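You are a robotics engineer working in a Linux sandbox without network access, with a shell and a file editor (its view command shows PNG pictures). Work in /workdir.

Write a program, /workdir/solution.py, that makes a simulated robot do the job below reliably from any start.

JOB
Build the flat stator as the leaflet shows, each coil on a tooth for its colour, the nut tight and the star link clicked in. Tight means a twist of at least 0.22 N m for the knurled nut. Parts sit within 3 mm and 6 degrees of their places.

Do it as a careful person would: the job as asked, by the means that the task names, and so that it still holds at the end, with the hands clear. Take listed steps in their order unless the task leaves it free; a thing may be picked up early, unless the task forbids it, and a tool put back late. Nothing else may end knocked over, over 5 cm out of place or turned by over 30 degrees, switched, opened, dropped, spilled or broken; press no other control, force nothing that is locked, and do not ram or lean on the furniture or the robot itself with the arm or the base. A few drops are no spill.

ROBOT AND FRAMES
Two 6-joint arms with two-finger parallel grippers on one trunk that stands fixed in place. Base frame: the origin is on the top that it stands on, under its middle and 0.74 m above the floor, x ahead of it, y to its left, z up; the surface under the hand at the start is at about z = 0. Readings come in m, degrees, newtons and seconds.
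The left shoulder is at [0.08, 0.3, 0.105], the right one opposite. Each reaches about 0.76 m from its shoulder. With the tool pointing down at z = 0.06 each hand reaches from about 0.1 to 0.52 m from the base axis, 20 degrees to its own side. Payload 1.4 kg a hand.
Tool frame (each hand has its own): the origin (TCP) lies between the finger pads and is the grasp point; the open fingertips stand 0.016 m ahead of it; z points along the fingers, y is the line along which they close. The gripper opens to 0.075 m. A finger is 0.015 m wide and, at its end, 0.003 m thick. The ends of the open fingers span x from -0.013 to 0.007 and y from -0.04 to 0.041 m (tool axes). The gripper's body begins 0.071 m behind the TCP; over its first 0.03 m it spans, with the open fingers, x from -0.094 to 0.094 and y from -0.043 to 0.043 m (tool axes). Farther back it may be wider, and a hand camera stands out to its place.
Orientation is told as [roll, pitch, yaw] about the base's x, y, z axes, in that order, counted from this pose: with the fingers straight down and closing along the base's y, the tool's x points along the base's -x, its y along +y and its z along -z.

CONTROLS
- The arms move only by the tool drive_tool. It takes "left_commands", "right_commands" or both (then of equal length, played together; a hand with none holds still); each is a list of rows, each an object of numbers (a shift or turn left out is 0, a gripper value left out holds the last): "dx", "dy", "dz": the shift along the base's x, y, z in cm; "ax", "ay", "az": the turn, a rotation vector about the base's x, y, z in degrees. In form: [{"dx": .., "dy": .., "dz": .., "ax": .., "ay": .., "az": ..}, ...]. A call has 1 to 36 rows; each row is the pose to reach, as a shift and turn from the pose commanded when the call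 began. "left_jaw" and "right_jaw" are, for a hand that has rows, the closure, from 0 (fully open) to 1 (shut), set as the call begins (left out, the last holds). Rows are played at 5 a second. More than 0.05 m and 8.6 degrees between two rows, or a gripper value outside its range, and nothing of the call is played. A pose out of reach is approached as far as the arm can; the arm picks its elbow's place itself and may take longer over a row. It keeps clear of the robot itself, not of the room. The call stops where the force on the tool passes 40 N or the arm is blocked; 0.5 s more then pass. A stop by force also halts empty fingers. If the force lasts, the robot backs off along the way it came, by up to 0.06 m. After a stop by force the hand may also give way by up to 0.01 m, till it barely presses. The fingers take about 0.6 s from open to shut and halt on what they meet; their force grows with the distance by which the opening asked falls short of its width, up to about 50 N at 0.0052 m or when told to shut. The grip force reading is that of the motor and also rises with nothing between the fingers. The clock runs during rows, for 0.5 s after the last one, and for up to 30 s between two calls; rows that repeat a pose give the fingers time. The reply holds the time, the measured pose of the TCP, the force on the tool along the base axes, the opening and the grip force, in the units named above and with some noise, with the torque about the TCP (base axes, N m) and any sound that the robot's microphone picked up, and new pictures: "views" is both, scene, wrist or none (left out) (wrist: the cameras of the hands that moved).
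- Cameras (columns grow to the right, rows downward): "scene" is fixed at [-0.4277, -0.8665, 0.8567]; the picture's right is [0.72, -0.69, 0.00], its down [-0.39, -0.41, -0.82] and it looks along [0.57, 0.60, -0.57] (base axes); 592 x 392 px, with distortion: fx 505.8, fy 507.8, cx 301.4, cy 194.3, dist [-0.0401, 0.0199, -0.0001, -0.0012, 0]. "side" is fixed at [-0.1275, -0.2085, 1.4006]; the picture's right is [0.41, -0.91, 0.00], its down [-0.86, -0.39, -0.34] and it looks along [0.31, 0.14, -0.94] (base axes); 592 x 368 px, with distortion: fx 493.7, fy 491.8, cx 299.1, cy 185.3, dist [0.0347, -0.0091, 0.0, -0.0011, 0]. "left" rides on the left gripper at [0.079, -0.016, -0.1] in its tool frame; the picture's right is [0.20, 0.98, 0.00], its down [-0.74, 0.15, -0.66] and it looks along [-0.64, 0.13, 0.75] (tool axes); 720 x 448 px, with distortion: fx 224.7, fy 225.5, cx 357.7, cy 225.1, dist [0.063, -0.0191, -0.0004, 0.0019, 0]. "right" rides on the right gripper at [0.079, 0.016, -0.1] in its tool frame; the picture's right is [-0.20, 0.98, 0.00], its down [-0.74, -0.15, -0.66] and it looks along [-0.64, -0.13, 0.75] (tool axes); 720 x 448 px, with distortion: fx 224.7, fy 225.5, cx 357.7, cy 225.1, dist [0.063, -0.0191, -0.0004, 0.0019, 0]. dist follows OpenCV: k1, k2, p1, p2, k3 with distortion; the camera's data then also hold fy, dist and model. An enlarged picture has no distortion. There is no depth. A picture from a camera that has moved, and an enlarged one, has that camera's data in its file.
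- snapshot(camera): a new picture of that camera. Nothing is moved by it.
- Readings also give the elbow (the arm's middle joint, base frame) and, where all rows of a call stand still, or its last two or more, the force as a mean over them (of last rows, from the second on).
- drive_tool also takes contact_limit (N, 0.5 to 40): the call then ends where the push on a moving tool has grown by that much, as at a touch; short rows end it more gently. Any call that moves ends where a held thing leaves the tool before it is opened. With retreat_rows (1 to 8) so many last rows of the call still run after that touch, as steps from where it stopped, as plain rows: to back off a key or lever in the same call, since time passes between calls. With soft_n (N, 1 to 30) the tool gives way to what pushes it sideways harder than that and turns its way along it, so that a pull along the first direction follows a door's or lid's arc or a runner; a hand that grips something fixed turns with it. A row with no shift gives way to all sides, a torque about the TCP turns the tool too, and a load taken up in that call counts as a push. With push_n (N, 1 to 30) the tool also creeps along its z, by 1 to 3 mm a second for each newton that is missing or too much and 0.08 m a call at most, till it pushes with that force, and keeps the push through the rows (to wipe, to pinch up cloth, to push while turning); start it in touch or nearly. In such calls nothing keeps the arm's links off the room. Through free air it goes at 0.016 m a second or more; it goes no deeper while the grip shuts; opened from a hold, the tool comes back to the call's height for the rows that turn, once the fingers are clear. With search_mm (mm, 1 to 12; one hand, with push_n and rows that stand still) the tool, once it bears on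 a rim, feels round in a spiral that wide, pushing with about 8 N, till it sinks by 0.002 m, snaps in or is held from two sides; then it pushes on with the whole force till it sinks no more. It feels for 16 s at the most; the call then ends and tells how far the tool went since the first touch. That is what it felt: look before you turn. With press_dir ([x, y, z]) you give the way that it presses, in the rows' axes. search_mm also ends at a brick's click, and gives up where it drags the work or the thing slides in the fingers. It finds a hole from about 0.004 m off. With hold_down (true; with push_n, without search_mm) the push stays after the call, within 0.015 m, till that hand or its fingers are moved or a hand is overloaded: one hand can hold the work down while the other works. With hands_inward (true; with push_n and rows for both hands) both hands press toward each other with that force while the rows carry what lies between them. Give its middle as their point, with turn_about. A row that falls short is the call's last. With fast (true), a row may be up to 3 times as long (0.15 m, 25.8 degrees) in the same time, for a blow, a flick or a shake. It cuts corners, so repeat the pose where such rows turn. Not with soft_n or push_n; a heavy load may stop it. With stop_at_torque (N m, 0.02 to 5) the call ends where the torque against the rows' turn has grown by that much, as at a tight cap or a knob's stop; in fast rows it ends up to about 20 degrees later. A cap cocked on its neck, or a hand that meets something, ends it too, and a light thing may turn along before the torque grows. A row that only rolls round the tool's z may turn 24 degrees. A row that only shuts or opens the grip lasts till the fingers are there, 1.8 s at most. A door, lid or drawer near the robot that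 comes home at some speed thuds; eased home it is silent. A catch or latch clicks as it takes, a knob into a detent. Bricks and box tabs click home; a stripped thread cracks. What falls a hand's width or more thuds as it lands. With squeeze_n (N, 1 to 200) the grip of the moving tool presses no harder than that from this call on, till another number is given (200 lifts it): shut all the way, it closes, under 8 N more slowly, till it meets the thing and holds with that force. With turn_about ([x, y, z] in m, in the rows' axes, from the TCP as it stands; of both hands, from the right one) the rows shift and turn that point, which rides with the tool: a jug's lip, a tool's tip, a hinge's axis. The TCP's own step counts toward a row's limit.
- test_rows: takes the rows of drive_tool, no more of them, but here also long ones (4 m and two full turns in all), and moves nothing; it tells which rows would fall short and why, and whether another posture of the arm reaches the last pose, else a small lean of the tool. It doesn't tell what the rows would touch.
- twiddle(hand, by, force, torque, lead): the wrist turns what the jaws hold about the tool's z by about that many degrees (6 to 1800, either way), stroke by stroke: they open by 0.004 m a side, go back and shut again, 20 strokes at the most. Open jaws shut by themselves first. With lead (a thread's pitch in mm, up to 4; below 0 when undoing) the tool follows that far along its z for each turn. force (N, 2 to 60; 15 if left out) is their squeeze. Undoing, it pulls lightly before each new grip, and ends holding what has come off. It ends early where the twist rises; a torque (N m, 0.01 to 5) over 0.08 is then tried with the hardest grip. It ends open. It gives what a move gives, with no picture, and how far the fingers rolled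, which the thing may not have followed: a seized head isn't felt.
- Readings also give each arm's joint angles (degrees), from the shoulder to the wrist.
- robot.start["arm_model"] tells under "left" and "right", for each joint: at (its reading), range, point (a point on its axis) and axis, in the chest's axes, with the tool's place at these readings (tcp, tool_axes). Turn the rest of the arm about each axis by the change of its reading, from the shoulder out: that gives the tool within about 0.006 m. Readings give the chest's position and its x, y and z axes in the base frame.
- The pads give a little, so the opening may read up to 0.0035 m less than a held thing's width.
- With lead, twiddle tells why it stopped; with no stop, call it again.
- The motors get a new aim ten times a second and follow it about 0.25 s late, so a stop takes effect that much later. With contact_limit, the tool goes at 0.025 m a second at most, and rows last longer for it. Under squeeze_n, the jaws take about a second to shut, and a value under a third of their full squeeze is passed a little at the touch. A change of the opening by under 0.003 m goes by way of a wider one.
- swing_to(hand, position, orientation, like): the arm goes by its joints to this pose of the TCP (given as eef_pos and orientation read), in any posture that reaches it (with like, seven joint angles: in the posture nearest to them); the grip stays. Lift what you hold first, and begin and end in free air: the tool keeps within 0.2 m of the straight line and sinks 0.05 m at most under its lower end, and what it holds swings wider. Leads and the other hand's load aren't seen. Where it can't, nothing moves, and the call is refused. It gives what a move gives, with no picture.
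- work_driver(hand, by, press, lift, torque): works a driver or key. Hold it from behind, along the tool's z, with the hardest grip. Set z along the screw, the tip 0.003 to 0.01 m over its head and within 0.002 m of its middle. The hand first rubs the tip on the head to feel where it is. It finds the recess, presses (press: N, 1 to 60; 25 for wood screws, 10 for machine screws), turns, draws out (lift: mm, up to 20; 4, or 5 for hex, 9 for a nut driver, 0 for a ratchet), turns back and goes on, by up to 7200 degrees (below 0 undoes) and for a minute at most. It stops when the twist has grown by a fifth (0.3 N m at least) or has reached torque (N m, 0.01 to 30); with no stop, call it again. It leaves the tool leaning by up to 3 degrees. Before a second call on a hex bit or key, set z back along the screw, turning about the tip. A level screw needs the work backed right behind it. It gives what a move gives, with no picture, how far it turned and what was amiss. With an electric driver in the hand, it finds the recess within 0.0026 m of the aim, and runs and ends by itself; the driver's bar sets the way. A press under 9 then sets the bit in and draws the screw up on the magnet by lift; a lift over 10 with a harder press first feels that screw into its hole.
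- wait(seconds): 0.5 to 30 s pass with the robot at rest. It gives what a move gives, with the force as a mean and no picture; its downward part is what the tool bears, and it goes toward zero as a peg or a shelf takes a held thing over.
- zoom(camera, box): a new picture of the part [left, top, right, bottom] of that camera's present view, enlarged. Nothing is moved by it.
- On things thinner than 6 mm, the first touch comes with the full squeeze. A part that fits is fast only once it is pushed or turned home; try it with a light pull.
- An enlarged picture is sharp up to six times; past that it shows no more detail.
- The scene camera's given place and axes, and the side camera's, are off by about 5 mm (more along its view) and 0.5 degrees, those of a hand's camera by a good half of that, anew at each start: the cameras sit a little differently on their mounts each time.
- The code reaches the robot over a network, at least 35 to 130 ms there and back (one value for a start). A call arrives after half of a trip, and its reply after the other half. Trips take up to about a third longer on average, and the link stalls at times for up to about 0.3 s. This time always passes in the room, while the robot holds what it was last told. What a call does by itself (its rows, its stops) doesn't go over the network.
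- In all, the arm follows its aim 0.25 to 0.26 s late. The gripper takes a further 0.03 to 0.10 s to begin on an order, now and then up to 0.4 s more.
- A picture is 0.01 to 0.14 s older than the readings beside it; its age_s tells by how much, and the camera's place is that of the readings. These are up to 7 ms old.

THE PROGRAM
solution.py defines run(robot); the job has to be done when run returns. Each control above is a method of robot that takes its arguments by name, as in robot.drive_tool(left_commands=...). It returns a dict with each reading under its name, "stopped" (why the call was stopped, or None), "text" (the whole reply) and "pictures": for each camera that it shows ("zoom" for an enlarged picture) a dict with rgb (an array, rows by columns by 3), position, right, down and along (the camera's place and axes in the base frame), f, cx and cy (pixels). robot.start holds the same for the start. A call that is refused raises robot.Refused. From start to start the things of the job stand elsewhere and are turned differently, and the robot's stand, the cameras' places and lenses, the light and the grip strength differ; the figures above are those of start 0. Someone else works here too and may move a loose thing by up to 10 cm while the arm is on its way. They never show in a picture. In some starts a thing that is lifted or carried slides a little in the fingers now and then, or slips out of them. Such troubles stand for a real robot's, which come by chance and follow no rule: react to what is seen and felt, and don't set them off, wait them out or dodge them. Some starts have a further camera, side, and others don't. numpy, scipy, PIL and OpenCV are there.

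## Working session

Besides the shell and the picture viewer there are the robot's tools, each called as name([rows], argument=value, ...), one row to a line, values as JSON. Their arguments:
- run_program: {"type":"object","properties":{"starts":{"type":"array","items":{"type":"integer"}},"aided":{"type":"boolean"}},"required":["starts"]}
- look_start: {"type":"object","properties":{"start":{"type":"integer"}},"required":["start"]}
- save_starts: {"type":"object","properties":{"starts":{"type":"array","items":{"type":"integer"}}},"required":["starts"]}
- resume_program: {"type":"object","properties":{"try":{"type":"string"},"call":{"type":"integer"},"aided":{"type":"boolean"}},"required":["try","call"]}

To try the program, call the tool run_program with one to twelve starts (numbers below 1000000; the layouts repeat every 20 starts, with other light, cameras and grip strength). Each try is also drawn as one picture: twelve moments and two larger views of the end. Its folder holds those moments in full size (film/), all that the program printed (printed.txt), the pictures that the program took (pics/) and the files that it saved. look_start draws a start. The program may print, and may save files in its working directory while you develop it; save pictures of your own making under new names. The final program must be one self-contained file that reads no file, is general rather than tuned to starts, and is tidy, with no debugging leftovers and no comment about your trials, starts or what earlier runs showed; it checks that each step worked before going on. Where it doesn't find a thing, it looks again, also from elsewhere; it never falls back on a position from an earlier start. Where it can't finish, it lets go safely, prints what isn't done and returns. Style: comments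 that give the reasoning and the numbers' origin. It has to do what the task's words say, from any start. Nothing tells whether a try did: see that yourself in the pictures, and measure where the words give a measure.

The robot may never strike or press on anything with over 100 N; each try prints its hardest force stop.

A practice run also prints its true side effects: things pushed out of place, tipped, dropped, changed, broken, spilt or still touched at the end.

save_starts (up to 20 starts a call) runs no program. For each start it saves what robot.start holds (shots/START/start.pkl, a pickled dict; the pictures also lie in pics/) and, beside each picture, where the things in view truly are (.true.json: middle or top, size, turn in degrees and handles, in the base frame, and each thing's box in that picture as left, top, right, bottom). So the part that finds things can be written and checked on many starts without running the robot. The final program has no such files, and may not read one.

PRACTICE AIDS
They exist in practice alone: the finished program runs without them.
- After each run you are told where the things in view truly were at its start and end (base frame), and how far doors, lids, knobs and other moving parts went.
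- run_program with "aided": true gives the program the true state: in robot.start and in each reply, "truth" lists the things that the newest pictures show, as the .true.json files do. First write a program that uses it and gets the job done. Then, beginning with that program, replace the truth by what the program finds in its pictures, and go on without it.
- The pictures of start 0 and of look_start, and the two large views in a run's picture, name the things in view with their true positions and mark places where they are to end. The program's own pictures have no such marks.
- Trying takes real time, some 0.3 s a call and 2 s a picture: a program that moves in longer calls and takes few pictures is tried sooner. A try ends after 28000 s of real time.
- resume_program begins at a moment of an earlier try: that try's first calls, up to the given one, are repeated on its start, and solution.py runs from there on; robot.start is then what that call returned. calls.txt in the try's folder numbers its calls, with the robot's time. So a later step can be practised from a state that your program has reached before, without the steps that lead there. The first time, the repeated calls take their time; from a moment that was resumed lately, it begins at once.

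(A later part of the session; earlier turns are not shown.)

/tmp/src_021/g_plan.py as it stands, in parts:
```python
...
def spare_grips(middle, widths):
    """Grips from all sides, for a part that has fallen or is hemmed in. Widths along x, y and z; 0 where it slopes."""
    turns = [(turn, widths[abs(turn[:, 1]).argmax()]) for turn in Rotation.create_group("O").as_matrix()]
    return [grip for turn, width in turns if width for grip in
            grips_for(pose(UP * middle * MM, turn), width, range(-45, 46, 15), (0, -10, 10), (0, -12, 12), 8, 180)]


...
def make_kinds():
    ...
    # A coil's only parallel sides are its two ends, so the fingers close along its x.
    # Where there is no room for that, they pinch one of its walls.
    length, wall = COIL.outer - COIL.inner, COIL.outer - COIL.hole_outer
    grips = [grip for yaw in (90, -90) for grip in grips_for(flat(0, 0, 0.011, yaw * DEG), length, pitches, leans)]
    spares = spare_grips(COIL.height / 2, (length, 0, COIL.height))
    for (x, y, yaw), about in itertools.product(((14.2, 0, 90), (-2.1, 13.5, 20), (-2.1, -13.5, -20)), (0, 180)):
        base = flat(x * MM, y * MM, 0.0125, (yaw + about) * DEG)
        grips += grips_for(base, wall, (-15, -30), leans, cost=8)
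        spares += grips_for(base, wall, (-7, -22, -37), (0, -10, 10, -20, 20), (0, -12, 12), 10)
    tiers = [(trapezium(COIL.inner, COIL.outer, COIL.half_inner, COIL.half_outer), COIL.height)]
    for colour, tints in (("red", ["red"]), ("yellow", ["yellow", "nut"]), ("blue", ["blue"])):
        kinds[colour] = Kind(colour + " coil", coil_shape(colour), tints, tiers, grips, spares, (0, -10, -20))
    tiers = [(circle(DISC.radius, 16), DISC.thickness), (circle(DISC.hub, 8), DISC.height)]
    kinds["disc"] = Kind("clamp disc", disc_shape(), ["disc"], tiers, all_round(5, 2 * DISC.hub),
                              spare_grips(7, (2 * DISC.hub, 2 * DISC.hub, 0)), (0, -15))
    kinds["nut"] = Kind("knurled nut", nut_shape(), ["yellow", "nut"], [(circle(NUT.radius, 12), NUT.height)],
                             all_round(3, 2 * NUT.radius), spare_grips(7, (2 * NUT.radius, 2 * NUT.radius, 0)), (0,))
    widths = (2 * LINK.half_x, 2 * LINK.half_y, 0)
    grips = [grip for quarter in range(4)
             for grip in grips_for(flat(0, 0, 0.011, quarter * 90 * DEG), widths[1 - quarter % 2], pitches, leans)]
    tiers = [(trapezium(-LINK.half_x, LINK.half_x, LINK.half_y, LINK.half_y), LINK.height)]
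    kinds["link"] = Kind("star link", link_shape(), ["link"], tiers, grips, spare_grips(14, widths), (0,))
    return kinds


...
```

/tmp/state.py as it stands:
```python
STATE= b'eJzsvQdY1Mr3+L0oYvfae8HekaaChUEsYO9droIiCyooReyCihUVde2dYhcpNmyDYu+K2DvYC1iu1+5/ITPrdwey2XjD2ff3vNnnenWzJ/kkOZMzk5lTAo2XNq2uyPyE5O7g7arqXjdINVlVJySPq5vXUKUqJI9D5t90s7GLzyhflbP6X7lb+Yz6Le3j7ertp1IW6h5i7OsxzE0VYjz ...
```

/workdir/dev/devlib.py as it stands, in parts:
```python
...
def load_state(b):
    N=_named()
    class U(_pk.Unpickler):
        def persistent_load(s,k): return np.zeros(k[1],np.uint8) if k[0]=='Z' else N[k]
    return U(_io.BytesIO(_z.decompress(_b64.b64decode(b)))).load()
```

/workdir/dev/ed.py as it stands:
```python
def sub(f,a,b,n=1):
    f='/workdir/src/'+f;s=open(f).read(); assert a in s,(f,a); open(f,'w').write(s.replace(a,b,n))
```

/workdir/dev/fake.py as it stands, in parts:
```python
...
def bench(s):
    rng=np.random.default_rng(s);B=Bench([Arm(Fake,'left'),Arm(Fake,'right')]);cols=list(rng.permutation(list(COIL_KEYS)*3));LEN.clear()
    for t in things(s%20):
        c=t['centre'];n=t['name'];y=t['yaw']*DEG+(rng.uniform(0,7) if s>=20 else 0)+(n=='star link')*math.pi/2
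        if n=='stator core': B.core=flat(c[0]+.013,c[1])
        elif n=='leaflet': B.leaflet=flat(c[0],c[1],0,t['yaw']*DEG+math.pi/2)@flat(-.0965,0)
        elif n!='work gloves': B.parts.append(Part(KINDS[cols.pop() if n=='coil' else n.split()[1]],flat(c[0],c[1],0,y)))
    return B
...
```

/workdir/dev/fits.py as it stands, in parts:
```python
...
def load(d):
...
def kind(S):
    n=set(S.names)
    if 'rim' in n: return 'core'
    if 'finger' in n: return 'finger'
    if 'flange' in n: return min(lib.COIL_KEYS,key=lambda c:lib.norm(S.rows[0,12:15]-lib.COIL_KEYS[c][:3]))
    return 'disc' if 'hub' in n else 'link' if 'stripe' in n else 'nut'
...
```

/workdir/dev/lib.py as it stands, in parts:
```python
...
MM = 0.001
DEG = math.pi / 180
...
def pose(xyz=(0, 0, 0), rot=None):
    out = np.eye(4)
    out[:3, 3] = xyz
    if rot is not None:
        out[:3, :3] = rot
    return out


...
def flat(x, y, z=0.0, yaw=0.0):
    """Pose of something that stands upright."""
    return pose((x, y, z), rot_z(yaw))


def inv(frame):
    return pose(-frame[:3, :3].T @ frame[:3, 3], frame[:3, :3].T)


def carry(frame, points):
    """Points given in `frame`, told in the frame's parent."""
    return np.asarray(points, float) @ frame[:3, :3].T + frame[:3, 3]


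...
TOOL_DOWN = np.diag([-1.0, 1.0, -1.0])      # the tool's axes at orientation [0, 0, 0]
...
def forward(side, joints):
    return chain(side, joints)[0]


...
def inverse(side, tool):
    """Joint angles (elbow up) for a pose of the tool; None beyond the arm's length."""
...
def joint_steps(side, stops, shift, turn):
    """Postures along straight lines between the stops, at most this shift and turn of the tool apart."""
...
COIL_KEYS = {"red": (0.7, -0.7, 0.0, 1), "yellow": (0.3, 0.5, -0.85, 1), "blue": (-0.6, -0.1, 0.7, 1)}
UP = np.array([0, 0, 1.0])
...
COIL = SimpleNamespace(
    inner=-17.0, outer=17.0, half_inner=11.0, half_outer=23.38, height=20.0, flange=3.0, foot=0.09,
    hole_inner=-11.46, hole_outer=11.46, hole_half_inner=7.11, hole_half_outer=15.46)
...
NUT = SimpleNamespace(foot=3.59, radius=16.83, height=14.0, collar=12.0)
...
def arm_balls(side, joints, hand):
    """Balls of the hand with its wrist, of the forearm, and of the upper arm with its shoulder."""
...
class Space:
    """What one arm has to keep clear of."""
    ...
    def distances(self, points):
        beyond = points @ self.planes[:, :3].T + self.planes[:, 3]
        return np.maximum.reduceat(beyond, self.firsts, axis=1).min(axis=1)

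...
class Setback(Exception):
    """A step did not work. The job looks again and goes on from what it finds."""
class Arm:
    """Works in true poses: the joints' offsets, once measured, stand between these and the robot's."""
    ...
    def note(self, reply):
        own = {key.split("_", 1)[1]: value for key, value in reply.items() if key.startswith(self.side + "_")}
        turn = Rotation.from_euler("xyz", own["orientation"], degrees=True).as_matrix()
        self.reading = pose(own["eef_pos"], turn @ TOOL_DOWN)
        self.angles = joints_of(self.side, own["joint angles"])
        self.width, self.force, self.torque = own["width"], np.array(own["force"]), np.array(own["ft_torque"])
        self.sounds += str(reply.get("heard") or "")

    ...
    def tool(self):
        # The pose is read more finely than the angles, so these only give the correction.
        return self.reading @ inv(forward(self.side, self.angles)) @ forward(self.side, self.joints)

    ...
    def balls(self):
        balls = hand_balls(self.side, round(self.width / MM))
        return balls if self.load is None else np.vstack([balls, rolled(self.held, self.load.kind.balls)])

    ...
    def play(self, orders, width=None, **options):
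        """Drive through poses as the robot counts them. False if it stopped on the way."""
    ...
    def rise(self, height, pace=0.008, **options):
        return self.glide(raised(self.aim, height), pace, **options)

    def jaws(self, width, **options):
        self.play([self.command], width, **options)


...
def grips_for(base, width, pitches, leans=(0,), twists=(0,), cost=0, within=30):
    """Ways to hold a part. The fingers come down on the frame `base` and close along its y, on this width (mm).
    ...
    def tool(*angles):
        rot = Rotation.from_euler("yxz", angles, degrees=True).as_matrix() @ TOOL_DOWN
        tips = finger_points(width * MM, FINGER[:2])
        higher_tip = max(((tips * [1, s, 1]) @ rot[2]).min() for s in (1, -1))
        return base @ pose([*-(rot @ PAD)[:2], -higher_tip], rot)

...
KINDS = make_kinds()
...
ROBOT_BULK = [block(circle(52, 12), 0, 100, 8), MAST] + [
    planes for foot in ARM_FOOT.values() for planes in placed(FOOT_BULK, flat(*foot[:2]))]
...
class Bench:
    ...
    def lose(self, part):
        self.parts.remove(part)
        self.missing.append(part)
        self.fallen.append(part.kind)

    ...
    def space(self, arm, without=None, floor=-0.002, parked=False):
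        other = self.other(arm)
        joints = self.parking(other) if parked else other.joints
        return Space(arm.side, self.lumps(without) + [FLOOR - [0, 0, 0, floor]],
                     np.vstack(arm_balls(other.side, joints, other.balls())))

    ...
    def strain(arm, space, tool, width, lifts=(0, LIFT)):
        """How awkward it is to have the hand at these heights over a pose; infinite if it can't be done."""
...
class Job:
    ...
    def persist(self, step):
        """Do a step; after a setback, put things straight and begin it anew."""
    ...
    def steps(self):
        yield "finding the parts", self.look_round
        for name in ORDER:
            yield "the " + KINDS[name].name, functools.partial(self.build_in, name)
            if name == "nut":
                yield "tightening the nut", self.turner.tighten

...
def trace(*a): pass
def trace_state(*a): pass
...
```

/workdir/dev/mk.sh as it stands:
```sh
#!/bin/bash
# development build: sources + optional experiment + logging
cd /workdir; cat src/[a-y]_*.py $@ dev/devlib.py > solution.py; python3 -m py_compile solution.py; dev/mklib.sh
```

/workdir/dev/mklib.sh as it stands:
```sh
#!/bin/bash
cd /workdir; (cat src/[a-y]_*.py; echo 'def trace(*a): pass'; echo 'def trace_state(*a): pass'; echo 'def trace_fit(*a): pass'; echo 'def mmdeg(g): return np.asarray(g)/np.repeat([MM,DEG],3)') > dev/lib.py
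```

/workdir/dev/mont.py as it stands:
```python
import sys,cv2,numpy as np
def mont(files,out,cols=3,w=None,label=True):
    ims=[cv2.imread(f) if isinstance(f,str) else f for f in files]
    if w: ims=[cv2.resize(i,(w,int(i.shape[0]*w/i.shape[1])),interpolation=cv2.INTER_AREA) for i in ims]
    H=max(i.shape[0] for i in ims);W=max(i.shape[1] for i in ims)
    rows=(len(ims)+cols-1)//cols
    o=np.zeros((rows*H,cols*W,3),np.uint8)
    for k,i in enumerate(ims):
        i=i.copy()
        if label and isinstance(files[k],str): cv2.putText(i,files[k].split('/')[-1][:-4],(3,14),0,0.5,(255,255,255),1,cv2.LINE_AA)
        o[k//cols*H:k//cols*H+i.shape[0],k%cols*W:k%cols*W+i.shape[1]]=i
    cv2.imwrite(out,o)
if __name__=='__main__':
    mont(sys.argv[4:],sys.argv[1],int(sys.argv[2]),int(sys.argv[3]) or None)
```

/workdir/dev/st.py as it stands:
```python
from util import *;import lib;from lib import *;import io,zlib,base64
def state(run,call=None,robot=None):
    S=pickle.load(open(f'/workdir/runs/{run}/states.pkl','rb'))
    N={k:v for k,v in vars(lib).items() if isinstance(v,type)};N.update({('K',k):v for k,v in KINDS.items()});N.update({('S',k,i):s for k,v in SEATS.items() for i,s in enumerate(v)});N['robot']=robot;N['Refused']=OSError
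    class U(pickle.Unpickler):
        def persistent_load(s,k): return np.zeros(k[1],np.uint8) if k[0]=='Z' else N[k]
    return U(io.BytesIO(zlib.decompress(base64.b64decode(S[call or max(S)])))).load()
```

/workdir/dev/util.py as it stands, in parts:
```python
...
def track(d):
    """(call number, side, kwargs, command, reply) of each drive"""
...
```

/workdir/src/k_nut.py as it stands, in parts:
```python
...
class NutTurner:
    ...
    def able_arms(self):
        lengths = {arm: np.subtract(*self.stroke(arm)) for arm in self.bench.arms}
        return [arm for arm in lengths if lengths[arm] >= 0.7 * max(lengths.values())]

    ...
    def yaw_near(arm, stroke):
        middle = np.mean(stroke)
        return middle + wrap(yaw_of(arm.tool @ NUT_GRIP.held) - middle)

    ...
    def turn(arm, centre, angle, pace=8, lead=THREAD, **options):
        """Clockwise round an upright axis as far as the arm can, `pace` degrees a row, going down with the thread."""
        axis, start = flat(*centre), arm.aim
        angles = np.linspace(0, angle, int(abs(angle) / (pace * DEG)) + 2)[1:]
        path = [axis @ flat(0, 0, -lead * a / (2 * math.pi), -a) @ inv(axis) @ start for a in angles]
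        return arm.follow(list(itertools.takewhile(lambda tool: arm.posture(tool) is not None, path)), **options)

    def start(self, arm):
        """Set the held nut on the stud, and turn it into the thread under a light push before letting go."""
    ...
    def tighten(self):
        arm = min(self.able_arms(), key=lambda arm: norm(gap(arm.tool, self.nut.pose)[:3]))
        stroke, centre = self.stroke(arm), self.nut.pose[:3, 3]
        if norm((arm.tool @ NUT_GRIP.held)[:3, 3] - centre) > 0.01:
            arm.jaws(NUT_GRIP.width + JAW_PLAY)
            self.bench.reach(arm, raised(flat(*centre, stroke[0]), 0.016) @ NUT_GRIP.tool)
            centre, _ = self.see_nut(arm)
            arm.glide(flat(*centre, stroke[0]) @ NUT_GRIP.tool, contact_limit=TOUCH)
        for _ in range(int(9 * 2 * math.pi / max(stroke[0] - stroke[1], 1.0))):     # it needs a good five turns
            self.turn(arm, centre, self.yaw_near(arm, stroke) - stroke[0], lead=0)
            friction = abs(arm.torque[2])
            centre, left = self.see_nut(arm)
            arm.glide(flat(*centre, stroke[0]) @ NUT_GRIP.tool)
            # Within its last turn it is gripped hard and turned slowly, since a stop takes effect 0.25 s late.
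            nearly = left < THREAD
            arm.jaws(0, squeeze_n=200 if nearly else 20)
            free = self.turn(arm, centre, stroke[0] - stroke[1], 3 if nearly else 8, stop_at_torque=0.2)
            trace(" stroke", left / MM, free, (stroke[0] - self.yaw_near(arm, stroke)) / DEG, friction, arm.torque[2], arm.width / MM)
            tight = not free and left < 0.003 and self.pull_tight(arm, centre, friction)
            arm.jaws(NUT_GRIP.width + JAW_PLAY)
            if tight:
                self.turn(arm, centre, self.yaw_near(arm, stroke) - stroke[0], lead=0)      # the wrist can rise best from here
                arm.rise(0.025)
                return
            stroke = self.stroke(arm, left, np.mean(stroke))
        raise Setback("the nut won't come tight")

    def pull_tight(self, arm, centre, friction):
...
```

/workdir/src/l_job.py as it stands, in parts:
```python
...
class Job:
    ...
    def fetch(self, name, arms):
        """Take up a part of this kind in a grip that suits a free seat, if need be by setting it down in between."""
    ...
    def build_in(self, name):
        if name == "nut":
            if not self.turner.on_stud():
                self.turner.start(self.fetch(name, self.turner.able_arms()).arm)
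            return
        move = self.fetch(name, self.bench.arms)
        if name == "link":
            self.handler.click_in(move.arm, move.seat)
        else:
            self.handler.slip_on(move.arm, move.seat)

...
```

```bash
cd /workdir/dev; cat > t5.py <<'E'
from st import *
import time
J=state('022_start112');B=J.bench;a=B.arms[0]
C=pickle.load(open('/workdir/runs/022_start112/log.pkl','rb'))
for i in (148,150,154):
    a.note(C[i][2]);q=a.angles;front,fore,upper=arm_balls('left',q,a.balls())
    D=cdist(front[:,:3],upper[:,:3])-front[:,3:]-upper[:,3];k=np.unravel_index(D.argmin(),D.shape)
    sp=Space('left',ROBOT_BULK,np.array([[0,0,9,.01]]));E=sp.distances(front[:,:3])-front[:,3]
    print(i,'own',round(D.min()*1e3,1),carry(inv(a.reading),front[k[0],:3])*1e3,k[1],'foot',round(E.min()*1e3,1),carry(inv(a.reading),front[E.argmin(),:3])*1e3,'reach' in C[i][2]['text'])
p=[p for p in B.parts if p.kind is KINDS['red'] and not p.seat][0];B.parts=[p];wall=COIL.outer-COIL.hole_outer
def pinches(P,L,T): return [g for (x,y,yaw),ab in itertools.product(((14.2,0,90),(-2.1,13.5,20),(-2.1,-13.5,-20)),(0,180)) for g in grips_for(flat(x*MM,y*MM,.0125,(yaw+ab)*DEG),wall,P,L,T,10)]
sets={'old':p.kind.spares,'pos':pinches((8,23,38),(0,-10,10,-20,20),(0,-12,12)),'lean30':pinches((-22,-7,8,23,38),(-30,30),(0,-12,12))}
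sp=B.space(a,p,parked=True);rng=np.random.default_rng(0);lib.OWN_MARGIN=.017
for r in (.066,.075,.09):
    for n,G in sets.items():
        o=[]
        for yaw in range(0,360,24):
            F=flat(.06+r,.3,0,yaw*DEG);o.append(sum(B.strain(a,sp,F@g.tool,g.width)<math.inf for g in G))
        print(r,n,*o)
E
python3 t5.py
```

```text
148 own 6.9 [  88.14  -16.12 -112.32] 4 foot 6.7 [ 2.92 24.27 15.11] False
150 own 6.4 [  88.55  -16.49 -112.32] 4 foot 5.6 [ 3.34 23.98 15.1 ] True
154 own 6.4 [  88.5   -16.42 -112.37] 4 foot 5.6 [ 3.29 24.05 15.04] True
0.066 old 0 0 0 0 1 1 0 0 0 0 0 0 1 0 0
0.066 pos 0 5 9 5 1 0 1 1 2 1 0 2 7 6 2
0.066 lean30 14 14 14 15 12 5 5 6 6 5 5 12 14 14 14
0.075 old 2 0 0 0 4 6 3 0 0 0 1 3 3 5 0
0.075 pos 12 19 22 20 10 10 7 12 12 13 6 10 20 20 13
0.075 lean30 33 26 20 22 26 26 18 14 14 18 25 26 22 19 26
0.09 old 14 11 6 9 17 25 17 2 1 10 14 14 14 16 14
0.09 pos 37 47 40 33 34 38 27 21 26 34 42 32 35 38 39
0.09 lean30 41 40 33 26 38 40 37 19 21 36 40 38 28 32 39
```

```bash
cd /workdir/dev; python3 - <<'E'
from ed import sub
sub('g_plan.py','''grips_for(base, wall, (-7, -22, -37), (0, -10, 10, -20, 20), (0, -12, 12), 10)''','''grips_for(base, wall, range(-37, 39, 15), range(-30, 31, 10), (0, -12, 12), 10)''')
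sub('k_nut.py','''        for _ in range(int(9 * 2 * math.pi / max(stroke[0] - stroke[1], 1.0))):     # it needs a good five turns
''','''        idle = 0
        for _ in range(int(9 * 2 * math.pi / max(stroke[0] - stroke[1], 1.0))):     # it needs a good five turns
''')
sub('k_nut.py','''            if tight:
                self.turn(arm, centre, self.yaw_near(arm, stroke) - stroke[0], lead=0)      # the wrist can rise best from here
                arm.rise(0.025)
                return
            stroke = self.stroke(arm, left, np.mean(stroke))
        raise Setback("the nut won't come tight")
''','''            idle += free and left < -0.001
            if tight or idle == 3:
                break
            stroke = self.stroke(arm, left, np.mean(stroke))
        self.turn(arm, centre, self.yaw_near(arm, stroke) - stroke[0], lead=0)      # the wrist can rise best from here
        arm.rise(0.025)
        if idle == 3:       # Collar up, it lies lower than it should and spins there.
            self.nut.pose = self.nut.pose @ pose(UP * NUT.height * MM, TOOL_DOWN)
            self.nut.seat, self.nut = None, None
            raise Setback("the nut is upside down")
        if not tight:
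            raise Setback("the nut won't come tight")
''')
sub('l_job.py','''                self.turner.start(self.fetch(name, self.turner.able_arms()).arm)
''','''                self.turner.start(self.fetch(name, self.turner.able_arms()).arm)
            self.turner.tighten()
''')
sub('l_job.py','''            if name == "nut":
                yield "tightening the nut", self.turner.tighten
''','')
E
cat mkres.sh; ls ../exp; cat ../exp/r*.py 2>/dev/null | head -30; grep -h " stroke" ../runs/021_*/trace.txt ../runs/022_start1{02,06,09,11,13,17}/trace.txt | awk '$3<0.3{printf "%s%s ",$3,substr($4,1,1)}'
```

```text
#!/bin/bash
# mkres.sh RUN CALL exp/file.py : build for resume_program; the experiment calls load_state(STATE)
cd /workdir; python3 -c "
import pickle;print('STATE=',pickle.load(open('runs/$1/states.pkl','rb'))[$2])" > /tmp/state.py; dev/mk.sh /tmp/state.py $3
e1.py
e10.py
e11.py
e12.py
e2.py
e3.py
e4.py
e5.py
e6.py
e7.py
e8.py
e9.py
solution_021.py
0.05F 0.28F 0.07F 0.14F 0.14F 0.20F 0.02F 0.15F 0.23F 0.10F 0.18F 0.24F 0.19F -0.14F -0.04F 0.23F 0.20F 0.19F 0.22F 
```

```bash
cd /workdir/dev; cat > ../exp/res.py <<'E'

def run(robot):
    job=load_state(STATE);n=sum(bool(p.seat) for p in job.bench.parts)
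    for name,step in list(job.steps())[1+n:1+n+COUNT]:
        if not job.persist(step): print('Not done',name);break
        trace_state(job)
    job.persist(job.hands_away)
COUNT=1
E
./mkres.sh 022_start112 145 exp/res.py; grep -n STATE ../runs/022_start110/trace.txt | tail -3;  grep -n STATE ../runs/022_start111/trace.txt | tail -2; sed -n 144,147p ../runs/022_start112/calls.txt | cut -c1-100
```

```text
164:361 STATE
177:386 STATE
203:446 STATE
249:564 STATE
288:662 STATE
144 159.9 s zoom
145 160.0 s zoom
146 162.0 s drive_tool
147 162.2 s test_rows
```

resume_program(try="022_start112", call=145)

```text
start 112: the program ran to its end; ended at 209 s after 40 calls; force stops 0; side effects: none; picture: runs/023_start112/film.png
truly, at the start (base frame, m): coil middle [0.161, 0.221, 0.01], turned 162.0 degrees; coil middle [0.087, -0.107, 0.01], turned 99.0 degrees; coil middle [0.157, 0.048, 0.01], turned 27.0 degrees; coil middle [0.398, -0.202, 0.01], turned -34.0 degrees; coil middle [0.376, 0.134, 0.01], turned 116.0 degrees; coil middle [0.319, -0.159, 0.01], turned 70.0 degrees; coil middle [0.246, 0.373, 0.01], turned 109.0 degrees; coil middle [0.413, 0.222, 0.01], turned 94.0 degrees; coil middle [0.483, -0.237, 0.01], turned -10.0 degrees; clamp disc middle [0.346, 0.362, 0.008], turned 173.0 degrees; knurled nut middle [0.314, -0.316, 0.007], turned 146.0 degrees; star link middle [0.3, -0.425, 0.012], turned -88.0 degrees; work gloves middle [0.624, 0.448, 0.013], turned -82.0 degrees; stator core middle [0.355, 0.0, 0.031], turned -90.0 degrees; leaflet middle [0.632, 0.0, 0.133], turned -90.0 degrees
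truly, at the end (base frame, m): coil middle [0.318, 0.0, 0.024], turned 180.0 degrees; coil middle [0.087, -0.107, 0.01], turned 99.0 degrees; coil middle [0.157, 0.048, 0.01], turned 27.0 degrees; coil middle [0.393, -0.044, 0.024], turned -60.0 degrees; coil middle [0.376, 0.134, 0.01], turned 116.0 degrees; coil middle [0.319, -0.159, 0.01], turned 70.0 degrees; coil middle [0.393, 0.043, 0.024], turned 60.0 degrees; coil middle [0.413, 0.222, 0.01], turned 94.0 degrees; coil middle [0.483, -0.237, 0.01], turned -10.0 degrees; clamp disc middle [0.346, 0.362, 0.008], turned 173.0 degrees; knurled nut middle [0.314, -0.316, 0.007], turned 146.0 degrees; star link middle [0.3, -0.425, 0.012], turned -88.0 degrees; work gloves middle [0.624, 0.448, 0.013], turned -82.0 degrees
calls 41 wall 37 cpu 2
```

```bash
cd /workdir/dev; cat > mkdrop.sh <<'E'
#!/bin/bash
# mkdrop.sh RUN STATECALL CALL kind side : resume just after a part was dropped
cd /workdir/dev; python3 -c "
from util import *
cmd={s:c.tolist() for i,s,kw,c,r in track('$1') if i<=$3}
print('CMD=',cmd);print('KIND,SIDE=',repr('$4'),',',repr('$5'))" > /tmp/cmd.py
./mkres.sh $1 $2 "/tmp/cmd.py exp/res2.py"
E
chmod +x mkdrop.sh; cat > ../exp/res2.py <<'E'

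def run(robot):
    job=load_state(STATE);B=job.bench
    for a in B.arms:
        a.command=np.array(CMD[a.side]);a.note(robot.wait(seconds=.5))
    a=next(a for a in B.arms if a.side==SIDE);p=next(p for p in B.parts if p.kind is KINDS[KIND] and not p.seat)
    p.pose=flat(*a.tool[:3,3]);B.lose(p)
    print(job.persist(functools.partial(job.build_in,KIND)));trace_state(job)
    job.persist(job.hands_away)
E
./mkdrop.sh 022_start110 386 401 nut left
```

```text
(no output)
```

resume_program(try="022_start110", call=401)

```text
start 110: the program ran to its end; ended at 797 s after 213 calls; force stops 0; side effects: none; picture: runs/024_start110/film.png
truly, at the start (base frame, m): coil middle [0.153, 0.225, 0.01], turned 64.0 degrees; coil middle [0.021, -0.125, 0.01], turned -123.0 degrees; coil middle [0.373, 0.207, 0.01], turned 141.0 degrees; coil middle [0.127, -0.179, 0.01], turned 118.0 degrees; coil middle [0.301, 0.418, 0.01], turned -50.0 degrees; coil middle [0.324, -0.237, 0.01], turned 96.0 degrees; coil middle [0.269, 0.328, 0.01], turned -62.0 degrees; coil middle [0.14, -0.021, 0.01], turned -4.0 degrees; coil middle [0.392, -0.11, 0.01], turned -110.0 degrees; clamp disc middle [0.383, 0.318, 0.008], turned -7.0 degrees; knurled nut middle [0.238, -0.113, 0.007], turned 94.0 degrees; star link middle [0.306, -0.146, 0.012], turned -23.0 degrees; leaflet middle [0.57, 0.077, 0.133], turned -87.0 degrees; stator core middle [0.305, 0.05, 0.031], turned -90.0 degrees; work gloves middle [0.574, 0.498, 0.013], turned -82.0 degrees
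truly, at the end (base frame, m): coil middle [0.343, 0.094, 0.024], turned 60.0 degrees; coil middle [0.364, 0.033, 0.024], turned -20.0 degrees; coil middle [0.364, 0.068, 0.024], turned 20.0 degrees; coil middle [0.343, 0.008, 0.024], turned -60.0 degrees; coil middle [0.279, 0.018, 0.024], turned -140.0 degrees; coil middle [0.28, 0.083, 0.024], turned 140.0 degrees; coil middle [0.268, 0.05, 0.024], turned 180.0 degrees; coil middle [0.31, 0.099, 0.024], turned 100.0 degrees; coil middle [0.309, 0.001, 0.024], turned -100.0 degrees; clamp disc middle [0.318, 0.051, 0.041], turned -8.0 degrees; knurled nut middle [0.318, 0.05, 0.056], turned 119.0 degrees; star link middle [0.306, -0.146, 0.012], turned -23.0 degrees; work gloves middle [0.574, 0.498, 0.013], turned -82.0 degrees; stator core middle [0.304, 0.05, 0.031], turned -90.0 degrees
Setback: the fingers missed the knurled nut.
Setback: the knurled nut has slipped out of the fingers.
Setback: the fingers can't get down to the knurled nut.
True
calls 214 wall 356 cpu 22
```

```bash
cd /workdir/dev; grep -v "line\|twist" ../runs/024_start110/trace.txt | cut -c1-100 | head -70; python3 why.py 024_start110 0 | grep "<"; python3 fits.py 024_start110 | tr ' ' '\n' | grep nut | head -30 | tr '\n' ' '
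```

```text
6 found knurled nut [227.4  -8.4  19.9] 178.83
30 pick knurled nut right -45 13.06 [-1.   1.   0.3  0.9  0.1  0. ]
32  down [ 1.  -1.7  0.6 -0.2  0.1 -0.1] [-0.7  0.3  1.9]
33  shut 0.00 [-2.6 -9.8 12.1]
33 SETBACK the fingers missed the knurled nut
43 pick knurled nut right -45 13.06 [ 0.5  8.   0.2 -0.5  0.2  0. ]
45 pick knurled nut right -45 13.06 [-1.2  0.9  0.2  0.2 -0.1 -0. ]
47  down [ 0.3 -1.2  0.3 -0.2  0.1  0.1] [0.2 0.8 1.9]
48  shut 31.80 [-0.7 -0.1  0.8]
49 SETBACK the knurled nut has slipped out of the fingers
54 found knurled nut [224.4  -0.1  21. ] 178.73
58 pick knurled nut right -45 13.06 [-1.4  0.6  1.2  0.3 -0.6 -0. ]
60  down [-0.4  1.   1.3 -0.   0.3  0.1] [ 0.6 -1.   1.3]
61  shut 31.90 [0.1 1.1 1.8]
62  held 31.90 [0. 0. 0. 0. 0. 0.]
64  SLID [ 2.7  1.8 -3.8 -0.1  2.5  0.1]
66  set 87.00 [ 1.2 -0.1  5.2 -0.4  0.1 -0.2] [3.4 0.3 4.5]
73 pick knurled nut right 30 10.25 [-2.1  3.2  4.4 -2.7 -1.5 -0.3]
75 pick knurled nut right 30 10.25 [-0.3 -0.7  1.8 -1.  -0.6  0.6]
77 SETBACK the fingers can't get down to the knurled nut
83 pick knurled nut left 45 18.06 [ 4.8 -2.  -8.6  0.5  0.3 -0. ]
85 pick knurled nut left 45 18.06 [-0.4 -0.3  0.2 -0.4 -0.2  0.3]
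87  down [-0.6 -0.  -2.4  0.7  0.2  0.2] [ 0.1 -0.7  2.1]
88  shut 33.10 [-0.7  1.2  0.4]
89  held 33.10 [0. 0. 0. 0. 0. 0.]
91  SLID [-0.9  0.2 -3.2 -0.5  1.2 -0.5]
93  set 0.00 [-2.1  0.2 -0.2 -0.3  1.5  0.7] [ 6.   8.9 28. ]
98 pick knurled nut left 0 0.00 [ 2.3  2.7  0.3 -0.4  0.4  0. ]
100 pick knurled nut left 0 0.00 [ 0.5  0.8 -0.  -0.5  0.4 -0. ]
102 pick knurled nut left 0 0.00 [-0.1 -0.1 -0.1 -0.6  0.6 -0. ]
104  down [-2.1 -1.6 -2.8 -0.  -0.2  0.3] [-0.1 -0.2  1.1]
105  shut 33.10 [-1.1  0.6 -0.2]
107  SLID [ 0.5  0.2 -2.8 -1.7 -1.6 -0. ]
107  held 33.10 [ 0.5  0.2 -2.8 -1.7 -1.6  0. ]
123  started [-0.1  0.2  8.2  0.2  0.8  0. ] [ 0.  -2.1  8.6]
130  stroke 8.07 True 229.59 0.08 0.10 32.40
137  stroke 7.34 True 229.18 0.05 0.09 33.40
144  stroke 5.68 True 229.29 0.03 0.07 33.30
151  stroke 4.87 True 229.39 0.06 0.06 32.90
158  stroke 3.45 True 229.18 0.01 0.11 33.40
165  stroke 2.69 True 229.77 0.03 0.01 32.50
174  stroke 1.41 True 229.79 0.06 0.06 32.30
181  stroke 0.09 False 31.18 0.04 -0.02 32.80
204  stroke 0.22 False 0.29 0.02 -0.12 32.40
212 STATE
49   <right [0.2195, -0.0053, 0.0502] w0.0085 stopped in row 4 (right hand): the held thing left the tool; the commanded pose is now the measured one  stopped in row 4 (right hand): the held thing lef
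66   <right [0.1636, -0.1013, 0.037] w0.0319 stopped in row 4 (right hand): the force on the tool changed by as much as was asked; the commanded pose now lies on the row's line, as far along as the to
77   <right [0.1423, -0.0866, 0.0466] w0.0458   right hand out of reach, approached as far as the arm can: row 5 (row 5: the arm would meet the robot's body; short by 0.004 m and 0.0 degrees)
6:nut1.00/150 30:nut0.90/138 43:nut0.88/134 45:nut0.84/128 54:nut1.00/146 58:nut0.86/132 64:nut0.81/67 73:nut0.84/77 75:nut0.98/80 83:nut1.00/94 85:nut0.94/87 91:nut0.85/47 98:nut0.99/97 100:nut0.98/95 102:nut0.99/96 107:nut0.94/72 110:nut0.94/72 113:nut0.93/71 116:nut0.91/69 119:nut0.91/69 123:nut0.97/74 127:nut0.84/83 134:nut0.86/85 141:nut0.85/84 148:nut0.84/83 155:nut0.85/84 162:nut0.83/82 169:nut0.85/84 178:nut0.88/88 201:nut0.86/86 
```

```bash
cd /workdir/dev; python3 - <<'E'
from ed import sub
sub('g_plan.py','''    return [grip for turn, width in turns if width for grip in
            grips_for(pose(UP * middle * MM, turn), width, range(-45, 46, 15), (0, -10, 10), (0, -12, 12), 8, 180)]
''','''    bases = [(pose(UP * middle * MM, turn) @ flat(0, 0, -0.002), width) for turn, width in turns if width]
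    return [grip for base, width in bases
            for grip in grips_for(base, width, range(-45, 46, 15), (0, -10, 10), (0, -12, 12), 8, 180)]
''')
sub('g_plan.py','spare_grips(7, (2 * NUT.radius','spare_grips(8.5, (2 * NUT.radius')
E
./mkdrop.sh 022_start111 662 682 link right
```

```text
(no output)
```

resume_program(try="022_start111", call=682)

```text
start 111: the program ran to its end; ended at 998 s after 62 calls; force stops 0; side effects: none; picture: runs/025_start111/film.png
truly, at the start (base frame, m): coil middle [0.491, -0.086, 0.01], turned -15.0 degrees; coil middle [0.448, -0.296, 0.01], turned 122.0 degrees; coil middle [0.136, 0.073, 0.01], turned 173.0 degrees; coil middle [0.46, -0.366, 0.01], turned 157.0 degrees; coil middle [0.366, 0.046, 0.01], turned 36.0 degrees; coil middle [0.201, -0.096, 0.01], turned -158.0 degrees; coil middle [0.294, 0.084, 0.01], turned 36.0 degrees; coil middle [0.061, 0.133, 0.01], turned 13.0 degrees; coil middle [0.229, -0.458, 0.01], turned 50.0 degrees; clamp disc middle [0.415, 0.256, 0.008], turned 121.0 degrees; knurled nut middle [0.315, -0.321, 0.007], turned 145.0 degrees; star link middle [0.204, -0.196, 0.012], turned 48.0 degrees; stator core middle [0.355, -0.1, 0.031], turned -90.0 degrees; work gloves middle [0.624, 0.348, 0.013], turned -82.0 degrees; leaflet middle [0.634, -0.095, 0.133], turned -90.0 degrees
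truly, at the end (base frame, m): coil middle [0.318, -0.101, 0.024], turned 180.0 degrees; coil middle [0.329, -0.132, 0.024], turned -140.0 degrees; coil middle [0.414, -0.083, 0.024], turned 20.0 degrees; coil middle [0.392, -0.144, 0.024], turned -60.0 degrees; coil middle [0.36, -0.052, 0.024], turned 100.0 degrees; coil middle [0.358, -0.149, 0.024], turned -100.0 degrees; coil middle [0.393, -0.058, 0.024], turned 60.0 degrees; coil middle [0.414, -0.118, 0.024], turned -20.0 degrees; coil middle [0.33, -0.068, 0.024], turned 140.0 degrees; clamp disc middle [0.367, -0.101, 0.041], turned -122.0 degrees; knurled nut middle [0.367, -0.101, 0.056], turned -8.0 degrees; star link middle [0.276, -0.101, 0.033], turned -90.0 degrees; work gloves middle [0.624, 0.348, 0.013], turned -82.0 degrees; stator core middle [0.354, -0.101, 0.031], turned -90.0 degrees
True
calls 63 wall 116 cpu 16
```

```bash
cd /workdir/dev; cat > ../exp/e12.py <<'E'


_travel=Arm.travel;_build=Job.build_in;_D={'armed':False}
def _drop_travel(s,stops):
    if s.load is None or not _D['armed']: return _travel(s,stops)
    _D['armed']=False;way=[];stops=[inverse(s.side,s.aim),*stops[1:]]
    for leg in zip(stops, stops[1:]): way += joint_steps(s.side, leg, 0.03, 8 * DEG)[1:] + [leg[1]]
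    O=[forward(s.side,j-s.offsets) for j in way];k=int(_D['rng'].integers(0,len(O)-1)) if _D['rng'].uniform()<.75 else len(O)-1
    if k: s.play(O[:k])
    part=s.load;s.load=None;s.play(O[k:k+3],s.width+.008);s.jaws(0);s.dropped=part;part.pose=s.tool@s.held
    trace('NOTE test drop',part.kind.name,s.tool[:3,3]/MM)
    raise Setback('test drop '+part.kind.name)
def _b(s,name):
    _D.setdefault('rng',np.random.default_rng(int(abs(s.bench.core[0,3])*1e7)))
    if _D.get('n')!=(n:=sum(bool(p.seat) for p in s.bench.parts)):
        _D['n']=n;_D['armed']=_D['rng'].uniform()<(.15 if name in COIL_KEYS else .75)
    return _build(s,name)
Arm.travel=_drop_travel;Job.build_in=_b
E
./mk.sh exp/e12.py
```

```text
(no output)
```

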